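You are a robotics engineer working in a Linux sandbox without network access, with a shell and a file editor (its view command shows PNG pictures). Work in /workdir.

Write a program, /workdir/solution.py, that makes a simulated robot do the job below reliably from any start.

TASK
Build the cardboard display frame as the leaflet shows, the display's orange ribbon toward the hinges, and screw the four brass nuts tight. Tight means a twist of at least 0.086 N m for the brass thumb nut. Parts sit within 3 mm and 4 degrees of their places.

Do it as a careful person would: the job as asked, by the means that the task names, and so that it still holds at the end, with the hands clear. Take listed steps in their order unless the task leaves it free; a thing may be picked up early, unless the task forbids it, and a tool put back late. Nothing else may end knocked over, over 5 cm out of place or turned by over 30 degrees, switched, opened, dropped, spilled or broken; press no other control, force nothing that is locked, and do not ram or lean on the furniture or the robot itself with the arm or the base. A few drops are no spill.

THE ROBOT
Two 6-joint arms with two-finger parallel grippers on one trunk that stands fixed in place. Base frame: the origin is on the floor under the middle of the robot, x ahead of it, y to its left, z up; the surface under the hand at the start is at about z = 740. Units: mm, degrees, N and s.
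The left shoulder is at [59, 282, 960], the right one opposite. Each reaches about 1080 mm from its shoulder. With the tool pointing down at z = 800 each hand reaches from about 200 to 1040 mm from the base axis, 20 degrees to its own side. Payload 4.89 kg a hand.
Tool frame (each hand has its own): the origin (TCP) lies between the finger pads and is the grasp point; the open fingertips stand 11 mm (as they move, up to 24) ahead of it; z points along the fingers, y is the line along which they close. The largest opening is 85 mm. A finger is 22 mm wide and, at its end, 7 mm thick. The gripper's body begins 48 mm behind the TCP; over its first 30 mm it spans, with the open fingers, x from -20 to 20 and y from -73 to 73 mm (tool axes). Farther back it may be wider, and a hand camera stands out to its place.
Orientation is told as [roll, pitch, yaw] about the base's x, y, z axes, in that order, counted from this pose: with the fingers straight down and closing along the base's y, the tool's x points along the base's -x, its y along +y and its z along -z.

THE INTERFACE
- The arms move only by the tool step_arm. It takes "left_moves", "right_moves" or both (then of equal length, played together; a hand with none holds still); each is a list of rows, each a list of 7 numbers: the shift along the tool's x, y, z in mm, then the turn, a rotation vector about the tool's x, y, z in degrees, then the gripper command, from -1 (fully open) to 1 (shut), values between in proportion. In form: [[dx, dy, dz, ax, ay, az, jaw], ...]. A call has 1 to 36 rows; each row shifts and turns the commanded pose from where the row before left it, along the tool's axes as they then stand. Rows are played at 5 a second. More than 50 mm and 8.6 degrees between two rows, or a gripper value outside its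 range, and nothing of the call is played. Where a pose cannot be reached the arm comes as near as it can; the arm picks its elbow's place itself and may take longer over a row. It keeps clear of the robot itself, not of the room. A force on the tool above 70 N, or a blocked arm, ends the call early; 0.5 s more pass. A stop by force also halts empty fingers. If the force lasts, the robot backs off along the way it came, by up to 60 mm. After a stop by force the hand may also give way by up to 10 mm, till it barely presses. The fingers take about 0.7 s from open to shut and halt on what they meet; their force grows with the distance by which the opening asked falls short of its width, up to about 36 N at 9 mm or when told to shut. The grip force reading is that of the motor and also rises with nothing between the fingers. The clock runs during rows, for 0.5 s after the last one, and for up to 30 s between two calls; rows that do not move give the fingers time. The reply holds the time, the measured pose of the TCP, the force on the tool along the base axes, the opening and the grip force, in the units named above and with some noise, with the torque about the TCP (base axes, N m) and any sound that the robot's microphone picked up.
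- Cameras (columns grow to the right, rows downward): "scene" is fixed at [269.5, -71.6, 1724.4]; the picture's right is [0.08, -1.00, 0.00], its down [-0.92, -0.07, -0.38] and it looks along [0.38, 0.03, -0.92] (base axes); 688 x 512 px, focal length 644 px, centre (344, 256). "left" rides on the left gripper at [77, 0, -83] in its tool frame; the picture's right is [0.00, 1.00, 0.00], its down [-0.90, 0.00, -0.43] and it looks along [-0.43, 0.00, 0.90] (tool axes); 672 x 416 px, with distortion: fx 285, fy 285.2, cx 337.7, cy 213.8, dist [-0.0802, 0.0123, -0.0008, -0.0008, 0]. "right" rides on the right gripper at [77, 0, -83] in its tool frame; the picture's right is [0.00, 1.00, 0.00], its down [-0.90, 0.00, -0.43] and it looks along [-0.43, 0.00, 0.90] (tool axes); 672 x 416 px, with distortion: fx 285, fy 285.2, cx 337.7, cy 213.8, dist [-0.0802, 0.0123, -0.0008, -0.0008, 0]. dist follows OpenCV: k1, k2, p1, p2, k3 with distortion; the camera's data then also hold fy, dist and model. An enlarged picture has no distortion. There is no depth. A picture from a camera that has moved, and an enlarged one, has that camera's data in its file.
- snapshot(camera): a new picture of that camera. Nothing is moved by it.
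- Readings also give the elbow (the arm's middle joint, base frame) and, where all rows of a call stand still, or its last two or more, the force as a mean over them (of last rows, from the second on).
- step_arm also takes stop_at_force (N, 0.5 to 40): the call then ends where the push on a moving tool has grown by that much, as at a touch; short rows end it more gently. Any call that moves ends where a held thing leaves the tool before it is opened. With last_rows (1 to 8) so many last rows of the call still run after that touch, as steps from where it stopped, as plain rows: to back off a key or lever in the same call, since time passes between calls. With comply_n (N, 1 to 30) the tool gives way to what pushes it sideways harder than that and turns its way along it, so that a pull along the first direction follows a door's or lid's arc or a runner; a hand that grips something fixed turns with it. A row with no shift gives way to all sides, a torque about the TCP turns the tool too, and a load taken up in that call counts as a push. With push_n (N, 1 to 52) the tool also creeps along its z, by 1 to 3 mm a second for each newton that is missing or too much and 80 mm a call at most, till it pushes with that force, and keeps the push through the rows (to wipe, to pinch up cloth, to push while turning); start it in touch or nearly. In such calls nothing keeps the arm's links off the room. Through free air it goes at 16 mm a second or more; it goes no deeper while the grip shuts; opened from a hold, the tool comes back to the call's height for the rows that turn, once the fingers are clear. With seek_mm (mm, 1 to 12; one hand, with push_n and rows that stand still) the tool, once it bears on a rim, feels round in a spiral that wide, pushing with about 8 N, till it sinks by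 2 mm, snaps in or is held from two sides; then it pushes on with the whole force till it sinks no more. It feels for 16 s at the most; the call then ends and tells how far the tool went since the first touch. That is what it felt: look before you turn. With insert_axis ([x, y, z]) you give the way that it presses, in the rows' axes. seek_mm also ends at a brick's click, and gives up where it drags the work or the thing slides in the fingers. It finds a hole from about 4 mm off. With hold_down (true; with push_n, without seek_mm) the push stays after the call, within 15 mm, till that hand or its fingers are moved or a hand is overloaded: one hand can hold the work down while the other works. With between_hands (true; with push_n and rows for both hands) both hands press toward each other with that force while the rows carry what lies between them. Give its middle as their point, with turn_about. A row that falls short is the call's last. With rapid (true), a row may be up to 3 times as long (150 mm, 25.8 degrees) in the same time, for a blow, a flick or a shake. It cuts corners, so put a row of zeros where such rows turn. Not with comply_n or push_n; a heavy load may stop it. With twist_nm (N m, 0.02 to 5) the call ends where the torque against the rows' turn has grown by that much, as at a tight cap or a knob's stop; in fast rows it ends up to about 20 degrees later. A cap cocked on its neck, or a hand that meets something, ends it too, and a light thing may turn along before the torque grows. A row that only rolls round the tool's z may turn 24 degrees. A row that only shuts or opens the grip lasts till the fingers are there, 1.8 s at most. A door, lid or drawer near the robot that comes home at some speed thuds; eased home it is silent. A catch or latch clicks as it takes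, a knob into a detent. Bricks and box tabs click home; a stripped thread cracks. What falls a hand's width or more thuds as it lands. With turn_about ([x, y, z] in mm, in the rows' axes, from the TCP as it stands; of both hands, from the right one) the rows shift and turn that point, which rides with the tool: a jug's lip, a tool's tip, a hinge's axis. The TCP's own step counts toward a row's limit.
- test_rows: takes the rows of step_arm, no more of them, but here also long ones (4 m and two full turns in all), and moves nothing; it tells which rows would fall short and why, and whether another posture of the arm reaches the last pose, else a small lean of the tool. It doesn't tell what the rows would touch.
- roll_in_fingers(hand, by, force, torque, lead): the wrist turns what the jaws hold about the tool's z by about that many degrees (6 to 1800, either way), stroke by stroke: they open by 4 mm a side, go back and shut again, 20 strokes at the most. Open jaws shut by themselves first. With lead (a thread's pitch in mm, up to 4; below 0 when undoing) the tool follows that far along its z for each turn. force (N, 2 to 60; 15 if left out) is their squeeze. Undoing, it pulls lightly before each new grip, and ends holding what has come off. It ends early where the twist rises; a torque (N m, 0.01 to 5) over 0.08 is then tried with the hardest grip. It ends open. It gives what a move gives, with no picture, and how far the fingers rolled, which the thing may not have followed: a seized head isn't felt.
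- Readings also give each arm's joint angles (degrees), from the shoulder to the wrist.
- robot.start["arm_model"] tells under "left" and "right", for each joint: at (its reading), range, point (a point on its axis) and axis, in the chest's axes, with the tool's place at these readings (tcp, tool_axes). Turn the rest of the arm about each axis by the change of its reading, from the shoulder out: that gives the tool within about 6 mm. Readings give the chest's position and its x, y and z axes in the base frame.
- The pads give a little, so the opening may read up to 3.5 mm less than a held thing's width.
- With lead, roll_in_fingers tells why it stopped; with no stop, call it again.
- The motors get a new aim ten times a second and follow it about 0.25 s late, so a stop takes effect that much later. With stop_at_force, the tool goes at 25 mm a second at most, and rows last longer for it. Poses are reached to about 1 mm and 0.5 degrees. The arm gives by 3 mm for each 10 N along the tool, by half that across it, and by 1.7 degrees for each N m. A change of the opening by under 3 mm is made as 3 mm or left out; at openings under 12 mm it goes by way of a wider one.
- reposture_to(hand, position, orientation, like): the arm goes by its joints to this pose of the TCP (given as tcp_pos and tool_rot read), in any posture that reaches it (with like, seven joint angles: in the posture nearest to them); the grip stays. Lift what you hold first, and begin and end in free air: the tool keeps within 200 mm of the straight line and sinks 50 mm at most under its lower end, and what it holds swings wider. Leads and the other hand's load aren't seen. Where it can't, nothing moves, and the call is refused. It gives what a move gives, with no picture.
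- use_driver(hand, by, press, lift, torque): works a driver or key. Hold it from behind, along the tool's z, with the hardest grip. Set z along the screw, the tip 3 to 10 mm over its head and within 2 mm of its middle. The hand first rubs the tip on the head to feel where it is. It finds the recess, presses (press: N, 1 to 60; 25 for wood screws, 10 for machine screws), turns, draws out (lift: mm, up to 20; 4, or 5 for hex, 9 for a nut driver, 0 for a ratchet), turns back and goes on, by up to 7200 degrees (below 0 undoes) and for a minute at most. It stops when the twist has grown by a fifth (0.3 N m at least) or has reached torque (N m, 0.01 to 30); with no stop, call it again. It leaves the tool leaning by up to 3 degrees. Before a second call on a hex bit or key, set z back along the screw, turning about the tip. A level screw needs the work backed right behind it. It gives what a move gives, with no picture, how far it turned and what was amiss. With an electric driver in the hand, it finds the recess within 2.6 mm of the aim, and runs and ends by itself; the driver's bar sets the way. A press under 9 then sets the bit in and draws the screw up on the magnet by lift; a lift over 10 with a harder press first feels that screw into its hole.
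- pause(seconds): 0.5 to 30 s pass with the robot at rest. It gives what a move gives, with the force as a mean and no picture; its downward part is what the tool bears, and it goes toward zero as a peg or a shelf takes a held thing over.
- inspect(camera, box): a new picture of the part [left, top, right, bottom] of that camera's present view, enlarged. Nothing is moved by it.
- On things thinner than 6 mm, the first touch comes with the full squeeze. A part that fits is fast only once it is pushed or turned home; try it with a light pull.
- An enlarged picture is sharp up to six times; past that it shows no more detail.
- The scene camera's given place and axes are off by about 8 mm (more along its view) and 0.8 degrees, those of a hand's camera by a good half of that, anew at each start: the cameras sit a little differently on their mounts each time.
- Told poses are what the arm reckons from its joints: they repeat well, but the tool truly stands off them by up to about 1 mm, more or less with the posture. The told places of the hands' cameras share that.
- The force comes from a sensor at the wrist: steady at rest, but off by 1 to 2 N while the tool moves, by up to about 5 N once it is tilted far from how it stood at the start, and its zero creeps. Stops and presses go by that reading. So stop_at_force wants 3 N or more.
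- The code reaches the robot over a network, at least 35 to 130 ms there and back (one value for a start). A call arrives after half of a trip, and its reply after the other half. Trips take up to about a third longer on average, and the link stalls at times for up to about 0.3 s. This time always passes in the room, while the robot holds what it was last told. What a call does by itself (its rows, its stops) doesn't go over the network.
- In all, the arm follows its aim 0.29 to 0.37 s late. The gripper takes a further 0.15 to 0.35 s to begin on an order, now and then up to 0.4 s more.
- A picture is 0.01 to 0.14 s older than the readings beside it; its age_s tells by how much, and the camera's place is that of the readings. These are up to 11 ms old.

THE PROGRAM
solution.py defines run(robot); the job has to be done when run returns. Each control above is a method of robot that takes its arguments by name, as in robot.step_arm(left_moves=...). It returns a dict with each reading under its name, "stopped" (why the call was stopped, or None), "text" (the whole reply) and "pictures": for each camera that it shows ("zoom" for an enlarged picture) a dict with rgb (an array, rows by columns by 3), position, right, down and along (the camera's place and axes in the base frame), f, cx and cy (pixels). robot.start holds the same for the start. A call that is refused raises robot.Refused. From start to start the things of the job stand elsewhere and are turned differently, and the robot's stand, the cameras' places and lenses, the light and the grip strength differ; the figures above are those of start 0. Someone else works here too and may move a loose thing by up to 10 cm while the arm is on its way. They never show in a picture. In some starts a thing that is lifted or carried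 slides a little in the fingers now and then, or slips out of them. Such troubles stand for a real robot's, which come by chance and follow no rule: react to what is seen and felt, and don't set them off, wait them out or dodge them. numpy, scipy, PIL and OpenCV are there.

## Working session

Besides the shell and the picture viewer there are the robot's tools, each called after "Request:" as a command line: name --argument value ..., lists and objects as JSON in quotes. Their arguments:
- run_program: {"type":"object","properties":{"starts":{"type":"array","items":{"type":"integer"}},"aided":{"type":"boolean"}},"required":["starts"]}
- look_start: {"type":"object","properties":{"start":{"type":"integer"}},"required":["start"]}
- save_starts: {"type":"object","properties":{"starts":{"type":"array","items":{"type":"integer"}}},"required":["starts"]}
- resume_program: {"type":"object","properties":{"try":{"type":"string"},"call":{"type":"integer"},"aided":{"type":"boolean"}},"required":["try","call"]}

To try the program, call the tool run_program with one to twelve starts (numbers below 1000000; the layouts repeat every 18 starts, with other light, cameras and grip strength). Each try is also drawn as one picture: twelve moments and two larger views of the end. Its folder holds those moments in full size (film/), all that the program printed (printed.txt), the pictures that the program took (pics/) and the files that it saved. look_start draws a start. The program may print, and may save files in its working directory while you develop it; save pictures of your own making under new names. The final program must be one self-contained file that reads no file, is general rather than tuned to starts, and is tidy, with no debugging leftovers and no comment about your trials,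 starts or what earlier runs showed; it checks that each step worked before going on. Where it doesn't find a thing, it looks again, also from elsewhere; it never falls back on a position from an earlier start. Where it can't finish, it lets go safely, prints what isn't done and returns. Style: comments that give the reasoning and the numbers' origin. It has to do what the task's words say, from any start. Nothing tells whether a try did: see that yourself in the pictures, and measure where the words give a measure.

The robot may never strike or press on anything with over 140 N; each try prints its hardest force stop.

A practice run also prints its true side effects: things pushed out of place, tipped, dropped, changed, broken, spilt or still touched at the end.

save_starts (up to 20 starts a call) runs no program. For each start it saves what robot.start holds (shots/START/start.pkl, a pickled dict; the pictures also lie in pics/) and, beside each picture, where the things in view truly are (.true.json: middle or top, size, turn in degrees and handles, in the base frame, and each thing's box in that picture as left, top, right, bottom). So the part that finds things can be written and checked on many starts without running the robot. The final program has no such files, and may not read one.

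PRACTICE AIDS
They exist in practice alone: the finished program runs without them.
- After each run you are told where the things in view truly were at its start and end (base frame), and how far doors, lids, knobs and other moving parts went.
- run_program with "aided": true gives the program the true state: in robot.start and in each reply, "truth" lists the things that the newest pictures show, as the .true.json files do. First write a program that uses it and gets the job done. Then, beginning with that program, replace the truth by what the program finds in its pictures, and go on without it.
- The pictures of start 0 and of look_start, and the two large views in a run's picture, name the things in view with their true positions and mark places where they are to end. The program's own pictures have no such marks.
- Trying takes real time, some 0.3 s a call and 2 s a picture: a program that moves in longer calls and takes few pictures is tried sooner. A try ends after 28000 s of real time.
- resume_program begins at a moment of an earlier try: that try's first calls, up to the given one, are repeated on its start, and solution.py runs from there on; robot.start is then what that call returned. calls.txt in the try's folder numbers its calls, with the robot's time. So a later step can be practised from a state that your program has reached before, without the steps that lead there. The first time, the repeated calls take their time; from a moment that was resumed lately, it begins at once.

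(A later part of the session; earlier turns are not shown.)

```bash
cd /workdir; cat src/c_arm.py src/d_bench.py
```

```text
# ---------------------------------------------------------------- an arm and its camera

# Carried things and fingertips stay above this: a nut just begun on its stud reaches 41 mm.
CLEAR_Z = TABLE_Z + 54.0


def finger_reach(opening):
    """How far the fingertips stand ahead of the TCP: they swing on 57 mm links, 11 to 24 mm."""
    return 24.3 - 57.15 * (0.995 - np.sqrt(1 - (opening / 114.3 - 0.096) ** 2))


def fingertips(tool, opening):
    """The corners of the two 22 mm by 7 mm finger ends."""
    sides = [sign * (opening / 2 + thickness) for sign in (-1, 1) for thickness in (0.0, 7.0)]
    return carry(tool, grid_points((-11.0, 11.0), sides) + finger_reach(opening) * UP)


class Arm:
    def __init__(self, robot, side):
        self.robot, self.side = robot, side
        self.reply = robot.start
        self.aim, self.at_rest = self.tool, True
        self.opening = FULL_OPEN
        # Where to put back what the hand holds if a step fails.
        self.way_back = None
        picture = robot.start["pictures"][side]
        self.lens = {key: picture[key] for key in ("f", "cx", "cy", "dist")}
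        self.size = np.array(np.shape(picture["rgb"])[1::-1])
        self.mount = inverse(self.tool) @ View(picture).told
        self.correction = np.eye(4)
        model = robot.start["arm_model"][side]
        points, axes = np.array(model["point"]), np.array(model["axis"])
        self.base = points[0] + robot.start["chest position"]
        in_plane = points - np.outer(points @ axes[1], axes[1])
        self.length = np.linalg.norm(in_plane[3] - in_plane[0]) + np.linalg.norm(in_plane[4] - in_plane[3])
        self.wrist_link = abs((points[6] - points[4]) @ axes[5])
        self.side_step = (points[5] - points[0]) @ axes[1]
        self.hand_length = (np.array(model["tcp"]) - points[5]) @ np.array(model["tool_axes"][2])
        self.outward = np.sign(self.base[1])
        # Here the arm is out of the other one's way and out of the scene camera's view of the work.
        self.rest = pose([self.base[0] + 320.0, self.base[1] + 30.0 * self.outward, TABLE_Z + 260.0], tool_axes(0.0))

    def read(self, name):
        return np.array(self.reply[f"{self.side}_{name}"], float)

    @property
    def tool(self):
        rotation = Rotation.from_euler("xyz", self.read("tool_rot"), degrees=True).as_matrix()
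        return pose(self.read("tcp_pos"), rotation @ TOOL_DOWN)

    def posture(self, tool):
        """For a tool pose: reach to spare, the last joint's turn, the arm's bearing, wrist housings."""
        wrist = tool[:3, 3] - self.hand_length * tool[:3, 2]
        span = wrist - self.base
        distance = max(np.hypot(span[0], span[1]), abs(self.side_step) + 1)
        bearing = np.degrees(np.arctan2(span[1], span[0]) - np.arcsin(self.side_step / distance))
        across = heading(bearing + 90.0)
        link = unit(np.cross(tool[:3, 2], across))
        fore_end = wrist - self.wrist_link * link - self.side_step * across
        stretch = np.linalg.norm(fore_end - self.base)
        twist = np.degrees(np.arctan2(link @ tool[:3, 1], -link @ tool[:3, 0]))
        return min(self.length - stretch, stretch - 200.0), twist, bearing, np.array([wrist, wrist - self.wrist_link * link, fore_end])

    def bearing(self, point):
        return self.posture(pose(point, TOOL_DOWN))[2]

    def reaches(self, tool):
        """The last joint ends at 175 degrees either way."""
        spare, twist = self.posture(tool)[:2]
        return spare > 8.0 and abs(twist) < 166.0

    def strain(self, tool):
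        """How little the pose suits this arm: near the end of its reach, or far on the other's side."""
        return max(0.0, 50.0 - self.posture(tool)[0]) / 5 + max(0.0, -self.outward * tool[1, 3] - 60.0) / 20

    def path(self, start, target, step):
        """Poses on the straight way, turning the way round that the last joint allows."""
        z = start[:3, :3].T @ target[:3, 2]
        axis = np.cross(UP, z)
        swing = axis * np.degrees(np.arctan2(np.linalg.norm(axis), z[2])) / (np.linalg.norm(axis) + 1e-12)
        spin = rotvec_of((start[:3, :3] @ turn(swing)).T @ target[:3, :3])[2]
        (_, twist0, bearing0, _), (_, twist1, bearing1, _) = self.posture(start), self.posture(target)
        wanted = twist1 - twist0 - (bearing1 - bearing0)
        spin = wanted + wrap(spin - wanted)
        shift = target[:3, 3] - start[:3, 3]
        count = int(max(np.linalg.norm(shift) / step, np.hypot(np.linalg.norm(swing), spin) / 8.0)) + 1
        return [pose(start[:3, 3] + t * shift, start[:3, :3] @ turn(t * swing) @ turn([0, 0, t * spin]))
                for t in np.arange(1, count + 1) / count]

    def call(self, control, **arguments):
        """Gives why the call was stopped, or None. The robot keeps its aim from call to call,
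        unless it was stopped or fell short."""
        try:
            self.reply = getattr(self.robot, control)(**arguments)
        except self.robot.Refused as refusal:
            self.aim = self.tool
            raise Trouble(f"the robot refused {control}: {refusal}") from refusal
        self.at_rest = control == "pause"
        distance, angle = gap(self.aim, self.tool)
        if self.reply["stopped"] or distance > 2.0 or angle > 1.0:
            self.aim = self.tool
        if self.reply["stopped"]: log("   stop", self.side, self.reply["t"], self.reply["stopped"][:110], self.read("wrist_force"))  #D
        if "sound" in self.reply["text"] or "hear" in self.reply["text"]: log("   SOUND", [l for l in self.reply["text"].split("\n") if "sound" in l or "hear" in l])  #D
        CLOCK[0] = self.reply["t"]  #D
        return self.reply["stopped"]

    def play(self, poses, **options):
        for first in range(0, len(poses), 36):
            rows = []
            for target in poses[first:first + 36]:
                step = inverse(self.aim) @ target
                rows.append(np.round([*step[:3, 3], *rotvec_of(step[:3, :3]), 1 - 2 * self.opening / FULL_OPEN], 4).tolist())
                self.aim = target
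            stopped = self.call("step_arm", **{f"{self.side}_moves": rows}, **options)
            if stopped:
                return stopped
        return None

    def move(self, *targets, step=40.0, **options):
        legs = zip((self.aim,) + targets, targets)
        return self.play([waypoint for start, end in legs for waypoint in self.path(start, end, step)], **options)

    def settle(self, target):
        """The arm moves in whole mm along the tool's axes and sags a little; one more such step
        is made where it brings the tool nearer."""
        self.move(target, step=10.0)
        error = (inverse(self.tool) @ target)[:3, 3]
        if np.abs(error).max() > 0.65:
            self.move(self.aim @ pose(np.rint(error) * (np.abs(error) > 0.65)))

    def cleared(self, tool, hang=0.0):
        """The pose, raised if need be so that the fingertips, and a load that hangs lower, clear the work."""
        return raised(tool, max(0.0, CLEAR_Z + hang - fingertips(tool, self.opening)[:, 2].min()))

    def travel(self, target, hang=0.0):
        """Up, across and down."""
        stops = [self.cleared(end, hang) for end in (self.aim, target) if self.cleared(end, hang)[2, 3] > end[2, 3] + 1.0]
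        stopped = self.move(*stops, target, step=40.0 if self.way_back is None else 20.0)
        if stopped or gap(self.tool, target)[0] > 6.0:
            raise Trouble(f"the {self.side} hand did not get to {target[:3, 3].round()} ({stopped or 'it fell short'})")

    def lower(self, target, force):
        """Goes slowly to the target; tells whether it met something on the way."""
        stopped = self.move(target, step=3.0, stop_at_force=force)
        if stopped and "force" not in stopped:
            raise Trouble(stopped)
        return bool(stopped)

    def rise(self, height):
        stopped = self.move(raised(self.aim, height), step=10.0)
        if stopped:
            raise Trouble(stopped)

    def grip(self, opening):
        """Five rows give the fingers their 0.7 s and their delay. Gives the opening reached."""
        self.opening = opening
        self.play([self.aim] * 5)
        return float(self.read("grip_width"))

    def enlarge(self, box):
        """A picture's told place strays from the tool's by a mm or so with the posture. The hand
        moves by the tool's readings, so the place is reckoned from these, once they are at rest."""
        if not self.at_rest:
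            self.call("pause", seconds=0.5)
        picture = self.robot.inspect(camera=self.side, box=np.rint(box).astype(int).tolist())["pictures"]["zoom"]
        axes = np.array([picture["right"], picture["down"], picture["along"]]).T
        position = self.read("tcp_pos") + axes @ self.mount[:3, :3].T @ self.mount[:3, 3]
        SHOT[0] += 1  #D
        with open("poses.txt", "a") as file: say(SHOT[0], *position, file=file)  #D
        return View({**picture, "position": position}, self.correction)

    def look(self, points, margin):
        """An enlarged picture that takes in the points, with a margin in mm around them."""
        q = carry(inverse(self.tool @ self.mount @ self.correction), np.reshape(points, (-1, 3)))
        depth = np.maximum(q[:, 2:], 20.0)
        flat = np.clip(np.concatenate([(q[:, :2] + margin) / depth, (q[:, :2] - margin) / depth]), -1.4, 1.4)
        r2 = (flat ** 2).sum(1, keepdims=True)
        k1, k2 = self.lens["dist"][:2]
        pixels = flat * (1 + k1 * r2 + k2 * r2 ** 2) * self.lens["f"] + [self.lens["cx"], self.lens["cy"]]
        low, high = np.clip(pixels.min(0), 0, self.size), np.clip(pixels.max(0), 0, self.size)
        # The box gets the picture's own shape, and six times is the most that shows more.
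        half = self.size / 2 * np.clip(((high - low) / self.size).max(), 1 / 6, 1.0)
        middle = np.clip((low + high) / 2, half, self.size - half)
        return self.enlarge([*(middle - half), *(middle + half)])

    def tool_at(self, view):
        return view.told @ inverse(self.mount)

    def look_at_ends(self, frame, margin=14.0):
        """A sharp picture of each end of a part or of the plate."""
        return [self.look(carry(frame, end), margin) for end in (HOLES[:2], HOLES[2:])]

    def sharpen(self, part, frame):
        """A picture of a whole part tells its height to 2 mm; those of its ends tell it to 0.5."""
        return fit(self.look_at_ends(frame), part, frame, (1.5, 1.0, 0.7))[0]

    def calibration_poses(self, frame):
        """Views of a sheet from two heights, three sides and two slants, which together tell the
        camera's place on the hand apart from the sheet's place on the table."""
        middle, bearing = frame[:3, 3], self.bearing(frame[:3, 3])
        poses = []
        for swing, height, lean, roll, aside in ((0, 150, 0, 0, 0), (-120, 150, 0, 0, 70), (-120, 50, 0, 0, 0), (0, 50, 0, 0, 0),
                                                 (120, 50, 0, 0, 0), (120, 150, 0, 0, -70), (30, 100, 25, 0, 0), (0, 100, 0, 22, 0)):
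            axes = tool_axes(bearing + swing, lean, roll)
            poses.append(pose(middle - height * axes[:, 2] + aside * axes[:, 1], axes))
        return poses

    def calibrate(self, part, frame, poses):
        """The camera's told place is off by several mm; the holes have a quarter of one to spare."""
        self.correction = np.eye(4)
        views, found = [], []
        for tool in poses:
            self.travel(tool)
            view = self.look(carry(frame, part.corners), 18.0 if views else 45.0)
            seen = next(part.sight(view, frame, 45.0), None)
            if seen is None:
                raise Trouble(f"the {part.name} is no longer where it was seen")
            seen = seen @ flat_pose((0, 0, 0), 180.0 * (seen[:3, 0] @ frame[:3, 0] < 0))
            frame = frame if views else pose([*seen[:2, 3], frame[2, 3]], seen[:3, :3])
            views.append(view)
            found.append(part.edges(view, seen, 1.2))
        correction = np.eye(4)

        def misfit(x):
            return np.concatenate([edge_misfit(view, frame @ nudge(x[6:]), edges, view.told @ correction @ nudge(x[:6]))
                                   for view, edges in zip(views, found)]), np.zeros(0)

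        for softness in (3.0, 0.5, 0.15):
            x = solve(misfit, softness, np.zeros(12))
            correction, frame = correction @ nudge(x[:6]), frame @ nudge(x[6:])
            for view in views:
                view.camera = view.told @ correction
            found = [part.edges(view, frame, 1.2) for view in views]
        misfits = [np.abs(edge_misfit(view, frame, edges)) for view, edges in zip(views, found)]
        log("calibrated", self.side, part.name, len(views), correction[:3, 3].round(2), rotvec_of(correction[:3, :3]).round(2), fmt(frame), [(len(m), round(float(np.median(m)), 2)) for m in misfits])  #D
        if any((each < 0.35).sum() < 0.5 * part.least_edges for each in misfits):
            raise Trouble(f"the views of the {part.name} disagree")
        self.correction = correction


class Room:
    """Where the hands may go. Over the parts, and from them to the arms, the air is free. From
    25 mm outside that ground anything may stand that leans away at 55 degrees, as the leaflet does."""

    # Balls round the fingers, the two knuckles, the gripper's body and the camera (tool axes).
    BALLS = np.array([[0, 0, 0], [0, 48, -55], [0, -48, -55], [0, 0, -90], [78, 0, -92]], float)
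    RADII = np.array([14.0, 24.0, 24.0, 42.0, 26.0, 62.0, 62.0, 62.0])

    def __init__(self, arms):
        self.ground = np.array([arm.base[:2] for arm in arms], np.float32)
        self.plate = None

    def include(self, points):
        self.ground = cv2.convexHull(np.concatenate([self.ground, np.asarray(points, np.float32)[:, :2]]))[:, 0]

    def allows(self, arm, tool):
        if not arm.reaches(tool):
            return False
        centres = np.concatenate([carry(tool, self.BALLS), arm.posture(tool)[3]])
        heights = centres[:, 2] - TABLE_Z
        outside = np.array([-cv2.pointPolygonTest(self.ground, centre[:2].tolist(), True) for centre in centres])
        slope = np.radians(55.0)
        free = outside + self.RADII / np.sin(slope) < 25.0 + heights / np.tan(slope)
        # Loose parts and their rests are up to 16 mm high, the frame with its nuts 41 mm.
        floor = np.full(len(centres), 18.0)
        if self.plate is not None:
            beyond = np.maximum(np.abs(carry(inverse(self.plate), centres)[:, :2]) - PLATE.half, 0.0)
            floor[np.linalg.norm(beyond, axis=1) < self.RADII] = 42.0
        return bool(free.all() and (heights - self.RADII > floor)[1:].all())

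    def viewpoint(self, arm, point, height, yaw):
        """Fingers down over the point at that yaw, or as near to that as the arm and the room allow.
        The hand may stand back until the camera sees the point at 48 degrees, between the fingers."""
        options = itertools.product(np.arange(0.0, 1.1 * (83.0 + height) - 76.0, 20.0), range(-180, 180, 15))
        for back, swing in sorted(options, key=lambda option: option[0] + 1.5 * abs(option[1])):
            tool = pose(point + height * UP - back * heading(yaw + swing), tool_axes(yaw + swing))
            if self.allows(arm, tool):
                return tool
        raise Trouble(f"the {arm.side} hand cannot get a view of {point.round()}")


# ---------------------------------------------------------------- the table and what lies on it

# The leaflet's layers, each with the height of its top face over the plate's. The display's
# flange lies on the spacers, and the two frames pass round it.
LAYERS = ((SPACER, 3.6), (SPACER, 7.2), (DISPLAY, 14.5), (FRAME, 10.8), (FRAME, 14.4), (BEZEL, 18.0))


def tile_boxes(size, count):
    """Boxes that cover a picture, count by count, and overlap by a tenth."""
    tile = np.array(size) / (0.9 * count + 0.1)
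    return [[*(0.9 * tile * index), *(0.9 * tile * index + tile)] for index in itertools.product(range(count), repeat=2)]


class Bench:
    """The two arms, the plate with the layers on it so far, and the parts that lie loose."""

    def __init__(self, robot):
        self.robot = robot
        self.arms = [Arm(robot, "left"), Arm(robot, "right")]
        self.active = self.arms[1]
        self.room = Room(self.arms)
        self.level = 0
        self.loose = {part: [] for part, _ in LAYERS}
        # After any surprise, what is known of the loose things' places is not trusted.
        self.stale = True

    @property
    def plate(self):
        """The middle of the plate's top face; y points toward the hinges."""
        return self.room.plate

    @property
    def table_z(self):
        return self.plate[2, 3] - PLATE.thickness

    def topmost(self, level):
        """The part whose face lies round the studs after so many layers, and that face's height."""
        return [layer for layer in ((PLATE, 0.0),) + LAYERS[:level] if layer[0] is not DISPLAY][-1]

    @property
    def stack_top(self):
        return self.topmost(self.level)[1]

    def attempt(self, step, *arguments):
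        """Runs a step; if it fails, lets go safely and gives None."""
        try:
            return step(*arguments)
        except Trouble as trouble:
            print(f"Noticed: {trouble}.")
            log("TROUBLE in", step.__name__)  #D
            self.stale = True
            for arm in self.arms:
                self.let_go(arm)
            return None

    @staticmethod
    def let_go(arm):
        """Puts a load back where it came from, or else straight down, and lifts the hand clear."""
        def holds():
            return arm.grip(arm.opening) > arm.opening + 2.0

        if arm.way_back is not None and holds():
            with suppress(Trouble):
                arm.travel(raised(arm.way_back, 25.0), hang=8.0)
            with suppress(Trouble):
                if holds():
                    arm.lower(raised(arm.aim, arm.way_back[2, 3] - arm.aim[2, 3] - 1.0), 4.0)
        arm.way_back = None
        with suppress(Trouble):
            if arm.opening > 0.0:
                arm.grip(min(FULL_OPEN, max(arm.opening, arm.read("grip_width")) + 10.0))
            arm.move(arm.cleared(arm.aim), step=10.0)

    @staticmethod
    def park(arm):
        if gap(arm.aim, arm.rest)[0] > 10.0:
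            arm.travel(arm.rest)

    def use(self, arm):
        """One arm works at a time; the other waits at its side."""
        self.active = arm
        for other in self.arms:
            if other is not arm:
                self.park(other)
        return arm

    def overviews(self):
        """Pictures of the whole table: from the scene camera and, if more are asked for, from each
        hand at three places, 320 mm up and so above the leaflet."""
        for arm in self.arms:
            self.park(arm)
        size = np.shape(self.robot.start["pictures"]["scene"]["rgb"])[1::-1]
        SHOT[0] += 9  #D
        yield [View(self.robot.inspect(camera="scene", box=np.rint(box).astype(int).tolist())["pictures"]["zoom"])
               for box in tile_boxes(size, 3)]
        for arm in self.arms:
            arm.opening, sets = FULL_OPEN, []
            arm.travel(raised(arm.rest, 60.0))
            for x, y in ((380.0, 280.0), (380.0, 60.0), (640.0, 140.0)):
                place = np.array([x, y * arm.outward, TABLE_Z + 320.0])
                arm.travel(pose(place, tool_axes(arm.bearing(place))))
                sets.append([arm.enlarge(box) for box in tile_boxes(arm.size, 2)])
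            arm.travel(raised(arm.rest, 60.0))
            self.park(arm)
            yield from sets

    @staticmethod
    def table_plan(views, cell):
        """All that the arms can reach, at the height of the parts' tops."""
        return Plan(views, np.array([620.0, 0.0, TABLE_Z + 12.0]), 520.0, cell)

    def find_stack(self, views, plan):
        """The plate under the outline that has hinges on one side, or None."""
        for guess in STACK.matches(plan, 12):
            top, share = STACK.confirm(views, guess, (6.0, 4.0, 2.0), lies_level)
            for plate in (raised(top, -self.stack_top) @ flat_pose((0, 0, 0), yaw) for yaw in (0, 180)):
                if share and hinge_contrast(views, plate) > 1.7:
                    return plate
        return None

    def renew_plate(self, views, plan):
        """Finds the plate in an overview. A hand's measurement is finer and stands unless the plate
        has moved by more than the scene camera errs. Gives the plate as these views show it."""
        seen = self.find_stack(views, plan)
        log("overview plate", None if seen is None else fmt(seen))  #D
        if seen is not None and (self.plate is None or level_gap(seen, self.plate) > 30.0 or gap(seen, self.plate)[1] > 8.0):
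            self.room.plate = flat_pose([*seen[:2, 3], TABLE_Z + PLATE.thickness], yaw_of(seen))
            self.room.include(carry(self.plate, PLATE.corners))
        return self.plate if seen is None else seen

    def survey(self, wanted):
        """Renews the list of loose parts, and goes on looking till the plate and the wanted part are seen."""
        parts = list(dict.fromkeys(part for part, _ in LAYERS[self.level:]))
        self.loose = {part: [] for part in self.loose}
        for views in self.overviews():
            plan = self.table_plan(views, 2.0)
            plate = self.renew_plate(views, plan)
            for part in (part for part in parts if not self.loose[part]):
                for frame in part.search(views, plan, 8):
                    if plate is None or level_gap(frame, plate) > 30.0:
                        # From afar heights are not to be trusted, and places only to some 20 mm.
                        self.loose[part].append(flat_pose([*frame[:2, 3], TABLE_Z + 15.0], yaw_of(frame)))
                        self.room.include(carry(frame, part.corners * [0.75, 0.5, 0.0]))
            log("survey", {part.name: [f[:2, 3].round() for f in frames] for part, frames in self.loose.items()})  #D
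            if plate is not None and self.loose[wanted]:
                break
        self.stale = False
        if self.plate is None:
            raise Trouble("the back plate is not to be seen")

    def calibrate(self, arm):
        """On the sheet that this arm can look at from the most sides."""
        if self.stale or not self.loose[SPACER]:
            self.survey(SPACER)
        options = [(part, frame, [tool for tool in arm.calibration_poses(frame) if self.room.allows(arm, tool)])
                   for part in (SPACER, FRAME, BEZEL) for frame in self.loose[part]]
        options = [option for option in options if len(option[2]) >= 6]
        if not options:
            raise Trouble(f"no sheet lies where the {arm.side} hand can look at it from all sides")
        arm.opening = FULL_OPEN
        self.use(arm).calibrate(*min(options, key=lambda option: arm.strain(option[2][0]) - 5 * len(option[2])))
        return True

    def view_stack(self, arm, end=0):
        """A picture from over the plate's middle, or from over one end (-1 or 1) toward the other."""
        point = carry(self.plate, [50.0 * end, 0.0, 0.0])
        yaw, bearing = yaw_of(self.plate), arm.bearing(point)
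        yaw = yaw + 90.0 * (1 + end) if end else bearing + wrap(yaw - bearing, 180.0)
        arm.opening = FULL_OPEN
        arm.travel(self.room.viewpoint(arm, point, 125.0, yaw))
        return arm.look(carry(self.plate, PLATE.corners), 40.0)

    def fit_plate(self, arm, view, level):
        """Renews the plate's pose, with so many layers on it; tells whether that worked.
        The topmost face tells the height best. As it has half a mm of play on the studs,
        their tips then tell the place, until nuts may hide them."""
        part, top = self.topmost(level)
        studs = [Studs(HOLES)] * (level < len(LAYERS))

        def refine(plate):
            face, share = STACK.confirm([view], raised(plate, top), (6.0, 4.0, 2.0), lies_level)
            if not share:
                return plate, 0.0
            plate = flat_pose([*face[:2, 3], plate[2, 3]], yaw_of(face))
            ends = arm.look_at_ends(raised(plate, (top + STUD_TOP) / 2), 16.0)
            plate, share = fit(ends, Assembly([(part, top)] + [(tips, 0.0) for tips in studs]), plate, conditions=lies_level)
            log("   joint", fmt(plate), "share %.2f" % share)  #D
            for tips in studs:
                plate = fit(ends, tips, plate, (1.0, 0.6, 0.4), keeps_plane(plate))[0]
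            return plate, share

        plate, share = refine(self.plate)
        if share < 0.33:
            rough = self.find_stack([view], Plan([view], self.plate[:3, 3] + top * UP, 130.0, 1.5))
            if rough is not None:
                plate, share = refine(rough)
        log("plate", arm.side, fmt(plate), "share %.2f" % share)  #D
        if share >= 0.33:
            self.room.plate = flat_pose(plate[:3, 3], yaw_of(plate))
        return share >= 0.33

    def stud_shift(self, arm, places):
        """How far these studs' tips show from where the plate was measured, with a load in hand."""
        plate, studs = self.plate, Studs(places)

        def keeps_turn(frame):
            return np.append(keeps_plane(plate)(frame), 8.0 * wrap(yaw_of(frame) - yaw_of(plate)))

        seen, share = fit([arm.look(carry(plate, studs.tips), 10.0)], studs, plate, conditions=keeps_turn)
        shift = (carry(seen, places) - carry(plate, places)).mean(0) * [1.0, 1.0, 0.0]
        log("   near studs", shift.round(2), "share %.2f" % share)  #D
        if share < 0.3 or np.linalg.norm(shift) > 1.8:
            raise Trouble("the plate has moved since it was measured")
        return shift

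    def measure_stack(self, arm, end=0):
        if not self.fit_plate(arm, self.view_stack(arm, end), self.level):
            raise Trouble("the stack does not show where and as it should")
```

```bash
cd /workdir; cat src/e_layers.py
```

```text
# ---------------------------------------------------------------- laying the sheets and the display

# A way to take a part somewhere: the arm, its tool's pose in the part's frame, the part's goal.
Carry = namedtuple("Carry", "arm grasp goal")


def overlap(part, frame, other, other_frame):
    """Whether two parts' outlines, seen from above, come within 3 mm of each other."""
    boxes = [(tuple(f[:2, 3]), tuple(2 * p.half + 3.0), yaw_of(f)) for p, f in ((part, frame), (other, other_frame))]
    return cv2.rotatedRectangleIntersection(*boxes)[0] != cv2.INTERSECT_NONE


def corner_errors(part, frame, goal):
    """How far the part's corners lie from their places, in the goal's axes."""
    offset = inverse(goal) @ frame
    offset = offset @ flat_pose((0, 0, 0), wrap(yaw_of(offset), part.period) - yaw_of(offset))
    return carry(offset, part.corners) - part.corners


class Stacker:
    def __init__(self, bench):
        self.bench, self.room = bench, bench.room
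        # Where parts were taken from; others can be set aside there.
        self.vacated = []

    def lay_all(self):
        for part, top in LAYERS:
            # None stands for a check that failed: the part may lie on the stack then, so no other is brought.
            in_place = False
            for _ in range(7):
                if in_place is False:
                    self.bench.attempt(self.bring, part, top)
                in_place = self.bench.attempt(self.check, part, top)
                if in_place:
                    break
            else:
                return
            self.bench.level += 1

    def plan(self, part, source, goals, arms):
        """Ways to carry the part, best first. The fingers close across its width, 8 mm down its
        sides; 7 on the display's 7.3 mm flange, and 3 on a sheet on the stack, to leave the one below.
        To gain reach or to miss something, the hand may lean, or take it 22 mm off its middle,
        toward the camera so that this end stays in view."""
        depth = 7.0 if part is DISPLAY else 3.0 if overlap(part, source, PLATE, self.bench.plate) else 8.0
        leans = (0, -8, 8, -16, 16, -24, 24) if depth > 5.0 else (0,)
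        goals = [goal @ flat_pose((0, 0, 0), yaw) for goal in goals for yaw in np.arange(0.0, 360.0, part.period)]
        options = []
        for arm, flip, lean, shift in itertools.product(arms, (0, 180), leans, (0, 22)):
            axes = tool_axes(flip, lean)
            tip = -shift * heading(flip) - (depth - 11.0 * abs(np.sin(np.radians(lean)))) * UP
            grasp = pose(tip - finger_reach(2 * part.half[1]) * axes[:, 2], axes)
            for goal in goals:
                ends = (source @ grasp, goal @ grasp)
                if all(self.room.allows(arm, raised(end, height)) for end in ends for height in (0.0, 50.0)):
                    cost = sum(arm.strain(end) + abs(arm.posture(end)[1]) / 50 for end in ends)
                    options.append((cost + abs(lean) + shift / 3 + gap(source, goal)[1] / 10, Carry(arm, grasp, goal)))
        return [way for _, way in sorted(options, key=lambda option: option[0])]

    def bring(self, part, top):
        bench = self.bench
        if bench.stale or not bench.loose[part]:
            bench.survey(part)
        others = [(other, frame) for other in (BEZEL, FRAME, SPACER) if other is not part for frame in bench.loose[other]]
        if not bench.loose[part]:
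            print(f"The {part.name} is not to be seen; it may lie under another part.")
            unmoved = [item for item in others if all(level_gap(item[1], place) > 35.0 for place in self.vacated)]
            return self.set_aside(*unmoved[0]) if unmoved else None
        sources = sorted(bench.loose[part], key=lambda source: sum(overlap(part, source, *item) for item in others))
        for other, frame in others:
            # Sheets rest higher than the display, so where they overlap it they lie on top.
            if part is DISPLAY and overlap(part, sources[0], other, frame):
                self.set_aside(other, frame)
        for source in sources:
            for way in self.plan(part, source, [raised(bench.plate, top)], bench.arms)[:1]:
                arm = bench.use(way.arm)
                bench.measure_stack(arm)
                held, goal = self.pick(arm, part, source, [raised(bench.plate, top)])
                return self.place(arm, part, held, goal)
        raise Trouble(f"the {part.name} lies out of reach")

    def set_aside(self, part, source):
        bench = self.bench
        lying = [(other, frame) for other, frames in bench.loose.items() for frame in frames]
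        places = [place for place in self.vacated if not any(overlap(SPACER, place, *item) for item in lying)]
        ways = self.plan(part, source, places, bench.arms)
        if not ways:
            raise Trouble(f"there is no place within reach to set the {part.name} aside")
        arm = bench.use(ways[0].arm)
        held, goal = self.pick(arm, part, source, places)
        arm.travel(raised(goal, 25.0) @ inverse(held), hang=8.0)
        arm.lower(raised(goal, -2.0) @ inverse(self.held_pose(arm, part, held)), 4.0)
        self.release(arm, part)
        bench.loose[part].append(goal)

    def pick(self, arm, part, guess, goals):
        """Takes up the part. Gives its pose in the tool's frame, and the goal that suits this grip."""
        bench, width = self.bench, 2 * part.half[1]
        arm.opening = min(FULL_OPEN, width + 14.0)
        ways = self.plan(part, guess, goals, [arm])
        yaw = yaw_of(guess @ ways[0].grasp) + 180.0 if ways else arm.bearing(guess[:3, 3])
        arm.travel(self.room.viewpoint(arm, guess[:3, 3], 130.0, yaw))
        frame = next(part.sight(arm.look(carry(guess, part.corners), 45.0), guess, 45.0), None)
        if frame is None:
            raise Trouble(f"the {part.name} is no longer where it was seen")
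        log("sighted", part.name, fmt(frame))  #D
        self.room.include(carry(frame, part.corners))
        tried, seen = [], frame
        for way in self.plan(part, frame, goals, [arm]):
            if any(abs(way.grasp[0, 3] - x) < 12.0 for x in tried):
                continue
            tried.append(way.grasp[0, 3])
            arm.travel(raised(seen @ way.grasp, 35.0))
            seen, share = part.confirm([arm.look(carry(seen, part.corners), 10.0)], seen)
            log("   over", arm.side, fmt(seen), "share %.2f" % share, "grasp", fmt(way.grasp))  #D
            if not share:
                raise Trouble(f"the {part.name} is no longer where it was seen")
            arm.settle(raised(seen @ way.grasp, 25.0))
            if arm.lower(seen @ way.grasp, 4.0):
                if carry(inverse(seen), fingertips(arm.tool, arm.opening))[:, 2].min() > -2.2:
                    arm.rise(30.0)
                    continue
                # The tips stand on something low enough; as they close they reach out further.
                arm.rise(finger_reach(width) - finger_reach(arm.opening))
            # 4 mm under the width gives 18 N: firm, and far from crushing the card.
            if abs(arm.grip(width - 4.0) - width) > 2.5:
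                raise Trouble(f"the fingers closed to {arm.read('grip_width')} mm, not on the {part.name}")
            arm.way_back, held = arm.tool, inverse(arm.tool) @ seen
            arm.rise(35.0)
            bench.loose[part] = [other for other in bench.loose[part] if other is not guess]
            if part is not DISPLAY and tilt_of(seen) < 2.0 and level_gap(seen, bench.plate) > 120.0:
                self.vacated.append(seen)
            return self.held_pose(arm, part, held), way.goal
        raise Trouble(f"the fingers find no free place on the {part.name}")

    @staticmethod
    def held_pose(arm, part, held, sharp=False):
        """Where the part lies in the hand now; it may have slid."""
        view = arm.look(carry(arm.tool @ held, part.corners), 10.0)
        frame, share = part.confirm([view], arm.tool_at(view) @ held, (8.0,) + part.reaches)
        if not share:
            raise Trouble(f"the {part.name} is not in the hand as it was")
        rough = frame  #D
        frame = arm.sharpen(part, frame) if sharp else frame
        log("   held", fmt(inverse(arm.tool_at(view)) @ frame), "share %.2f" % share, "w", arm.read("grip_width"), arm.read("grip_force"), "sharp-rough", (inverse(rough) @ frame)[:3, 3].round(2), rotvec_of((inverse(rough) @ frame)[:3, :3]).round(2))  #D
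        return inverse(arm.tool_at(view)) @ frame

    def check_studs(self, arm, part, held, goal):
        """With the load in hand, stops just short, where the camera sees two studs past its end.
        Gives the goal as they show it."""
        plate = self.bench.plate
        over = arm.cleared(goal @ inverse(held), hang=8.0)
        eye = carry(inverse(plate), (over @ arm.mount @ arm.correction)[:3, 3])
        side = np.sign(plate[:3, 0] @ over[:3, 0])
        end = np.array([side * part.half[0], 0.0, (over @ held)[2, 3] - plate[2, 3]])
        hidden = side * (eye[0] + (end[0] - eye[0]) * (eye[2] - STUD_TOP) / (eye[2] - end[2]))
        arm.travel(pose(-side * plate[:3, 0] * max(0.0, hidden + 7.0 - HOLES[0, 0])) @ over, hang=8.0)
        shift = self.bench.stud_shift(arm, HOLES[HOLES[:, 0] * side > 0])
        arm.move(over)
        return pose(shift) @ goal

    def place(self, arm, part, held, goal):
        bench = self.bench
        goal = self.check_studs(arm, part, held, goal)
        tips_z = bench.plate[2, 3] + STUD_TOP
        for retries in range(4, -1, -1):
            held = self.held_pose(arm, part, held, sharp=True)
            seated = goal @ inverse(held)
            # The fingertips stand below a sheet, so it is let go a little high and slides the rest.
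            spare = fingertips(seated, arm.read("grip_width"))[:, 2].min() - bench.plate[2, 3] - bench.stack_top
            target = raised(seated, -1.0 if part is DISPLAY else max(0.0, 0.7 - spare))
            hover = raised(seated, 9.0 if part is DISPLAY else tips_z + 2.5 + part.thickness - goal[2, 3])
            if arm.lower(hover, 5.0):
                raise Trouble(f"the {part.name} met something above its place")
            arm.settle(hover)
            log("   hover", corner_errors(part, arm.tool @ held, goal)[:, :2].round(2).tolist())  #D
            touched = arm.lower(arm.aim @ inverse(hover) @ target, 6.0)
            short = arm.tool[2, 3] - target[2, 3]
            entered = tips_z - (arm.tool @ held)[2, 3] + part.thickness
            log("   lowered: touched", touched, "short %.1f entered %.1f" % (short, entered), corner_errors(part, arm.tool @ held, goal)[:, :2].round(2).tolist())  #D
            down = not touched or short < 3.0
            if part is DISPLAY:
                # No stud guides it, and each landing errs anew by the arm's 1 mm steps.
                done = down and np.abs(corner_errors(part, arm.tool @ held, goal)[:, :2]).max() < 0.85 - 0.1 * retries
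            else:
                # A sheet that binds with the studs already in its holes frees itself when let go.
                done = down or entered > (5.0 if retries > 2 else 1.5)
            if done:
                return self.release(arm, part)
            arm.rise(hover[2, 3] + 2.0 - arm.aim[2, 3])
        raise Trouble(f"the {part.name} does not go down into its place")

    @staticmethod
    def release(arm, part):
        arm.way_back = None
        arm.grip(min(FULL_OPEN, 2 * part.half[1] + 12.0))
        arm.rise(25.0)

    def check(self, part, top):
        """Tells whether the part lies in its place. A sheet that hangs on the studs is pressed
        home; a part that lies on the stack in any other way is taken up and laid again."""
        bench = self.bench
        arm, pressed = bench.use(bench.active), False
        for _ in range(5):
            view = bench.view_stack(arm)
            frame = next(part.sight(view, raised(bench.plate, top), 70.0), None)
            frame = None if frame is None else arm.sharpen(part, frame)
            # The layer below may be of the same kind; it lies a whole sheet lower.
            if frame is None or ((part, round(top - 3.6, 1)) in LAYERS and frame[2, 3] < bench.plate[2, 3] + top - 1.8):
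                log("check: absent", part.name)  #D
                return False
            down = corner_errors(part, frame, raised(bench.plate, top))[:, 2].max() < (2.5 if pressed else 1.8)
            if down and not bench.fit_plate(arm, view, bench.level + 1):
                raise Trouble("the stack does not show where and as it should")
            goal = raised(bench.plate, top)
            offset = np.abs(corner_errors(part, frame, goal)[:, :2]).max()
            log("check", part.name, corner_errors(part, frame, goal).round(2).tolist(), down)  #D
            # The frames' windows leave the display 1.2 mm all round.
            if down and offset < (0.9 if part is DISPLAY else 1.5):
                return True
            pressed = not (pressed or down or part is DISPLAY or offset > 3.0)
            if pressed:
                self.press(arm, frame, goal)
            else:
                print(f"The {part.name} lies amiss on the stack.")
                self.place(arm, part, *self.pick(arm, part, frame, [goal]))
        raise Trouble(f"the {part.name} does not stay in its place")

    def press(self, arm, frame, goal):
        """Shut fingers press lightly on each end bar, between the studs; the higher end first."""
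        arm.opening = 0.0
        for spot in sorted(carry(frame, [[-69.5, 0.0, 0.0], [69.5, 0.0, 0.0]]), key=lambda point: -point[2]):
            bearing = arm.bearing(spot)
            axes = tool_axes(bearing + wrap(yaw_of(goal) + 90.0 - bearing, 180.0))
            tool = pose([*spot[:2], goal[2, 3] + finger_reach(0.0)], axes)
            arm.travel(arm.cleared(tool))
            arm.lower(raised(tool, -2.0), 7.0)
            arm.rise(20.0)
```

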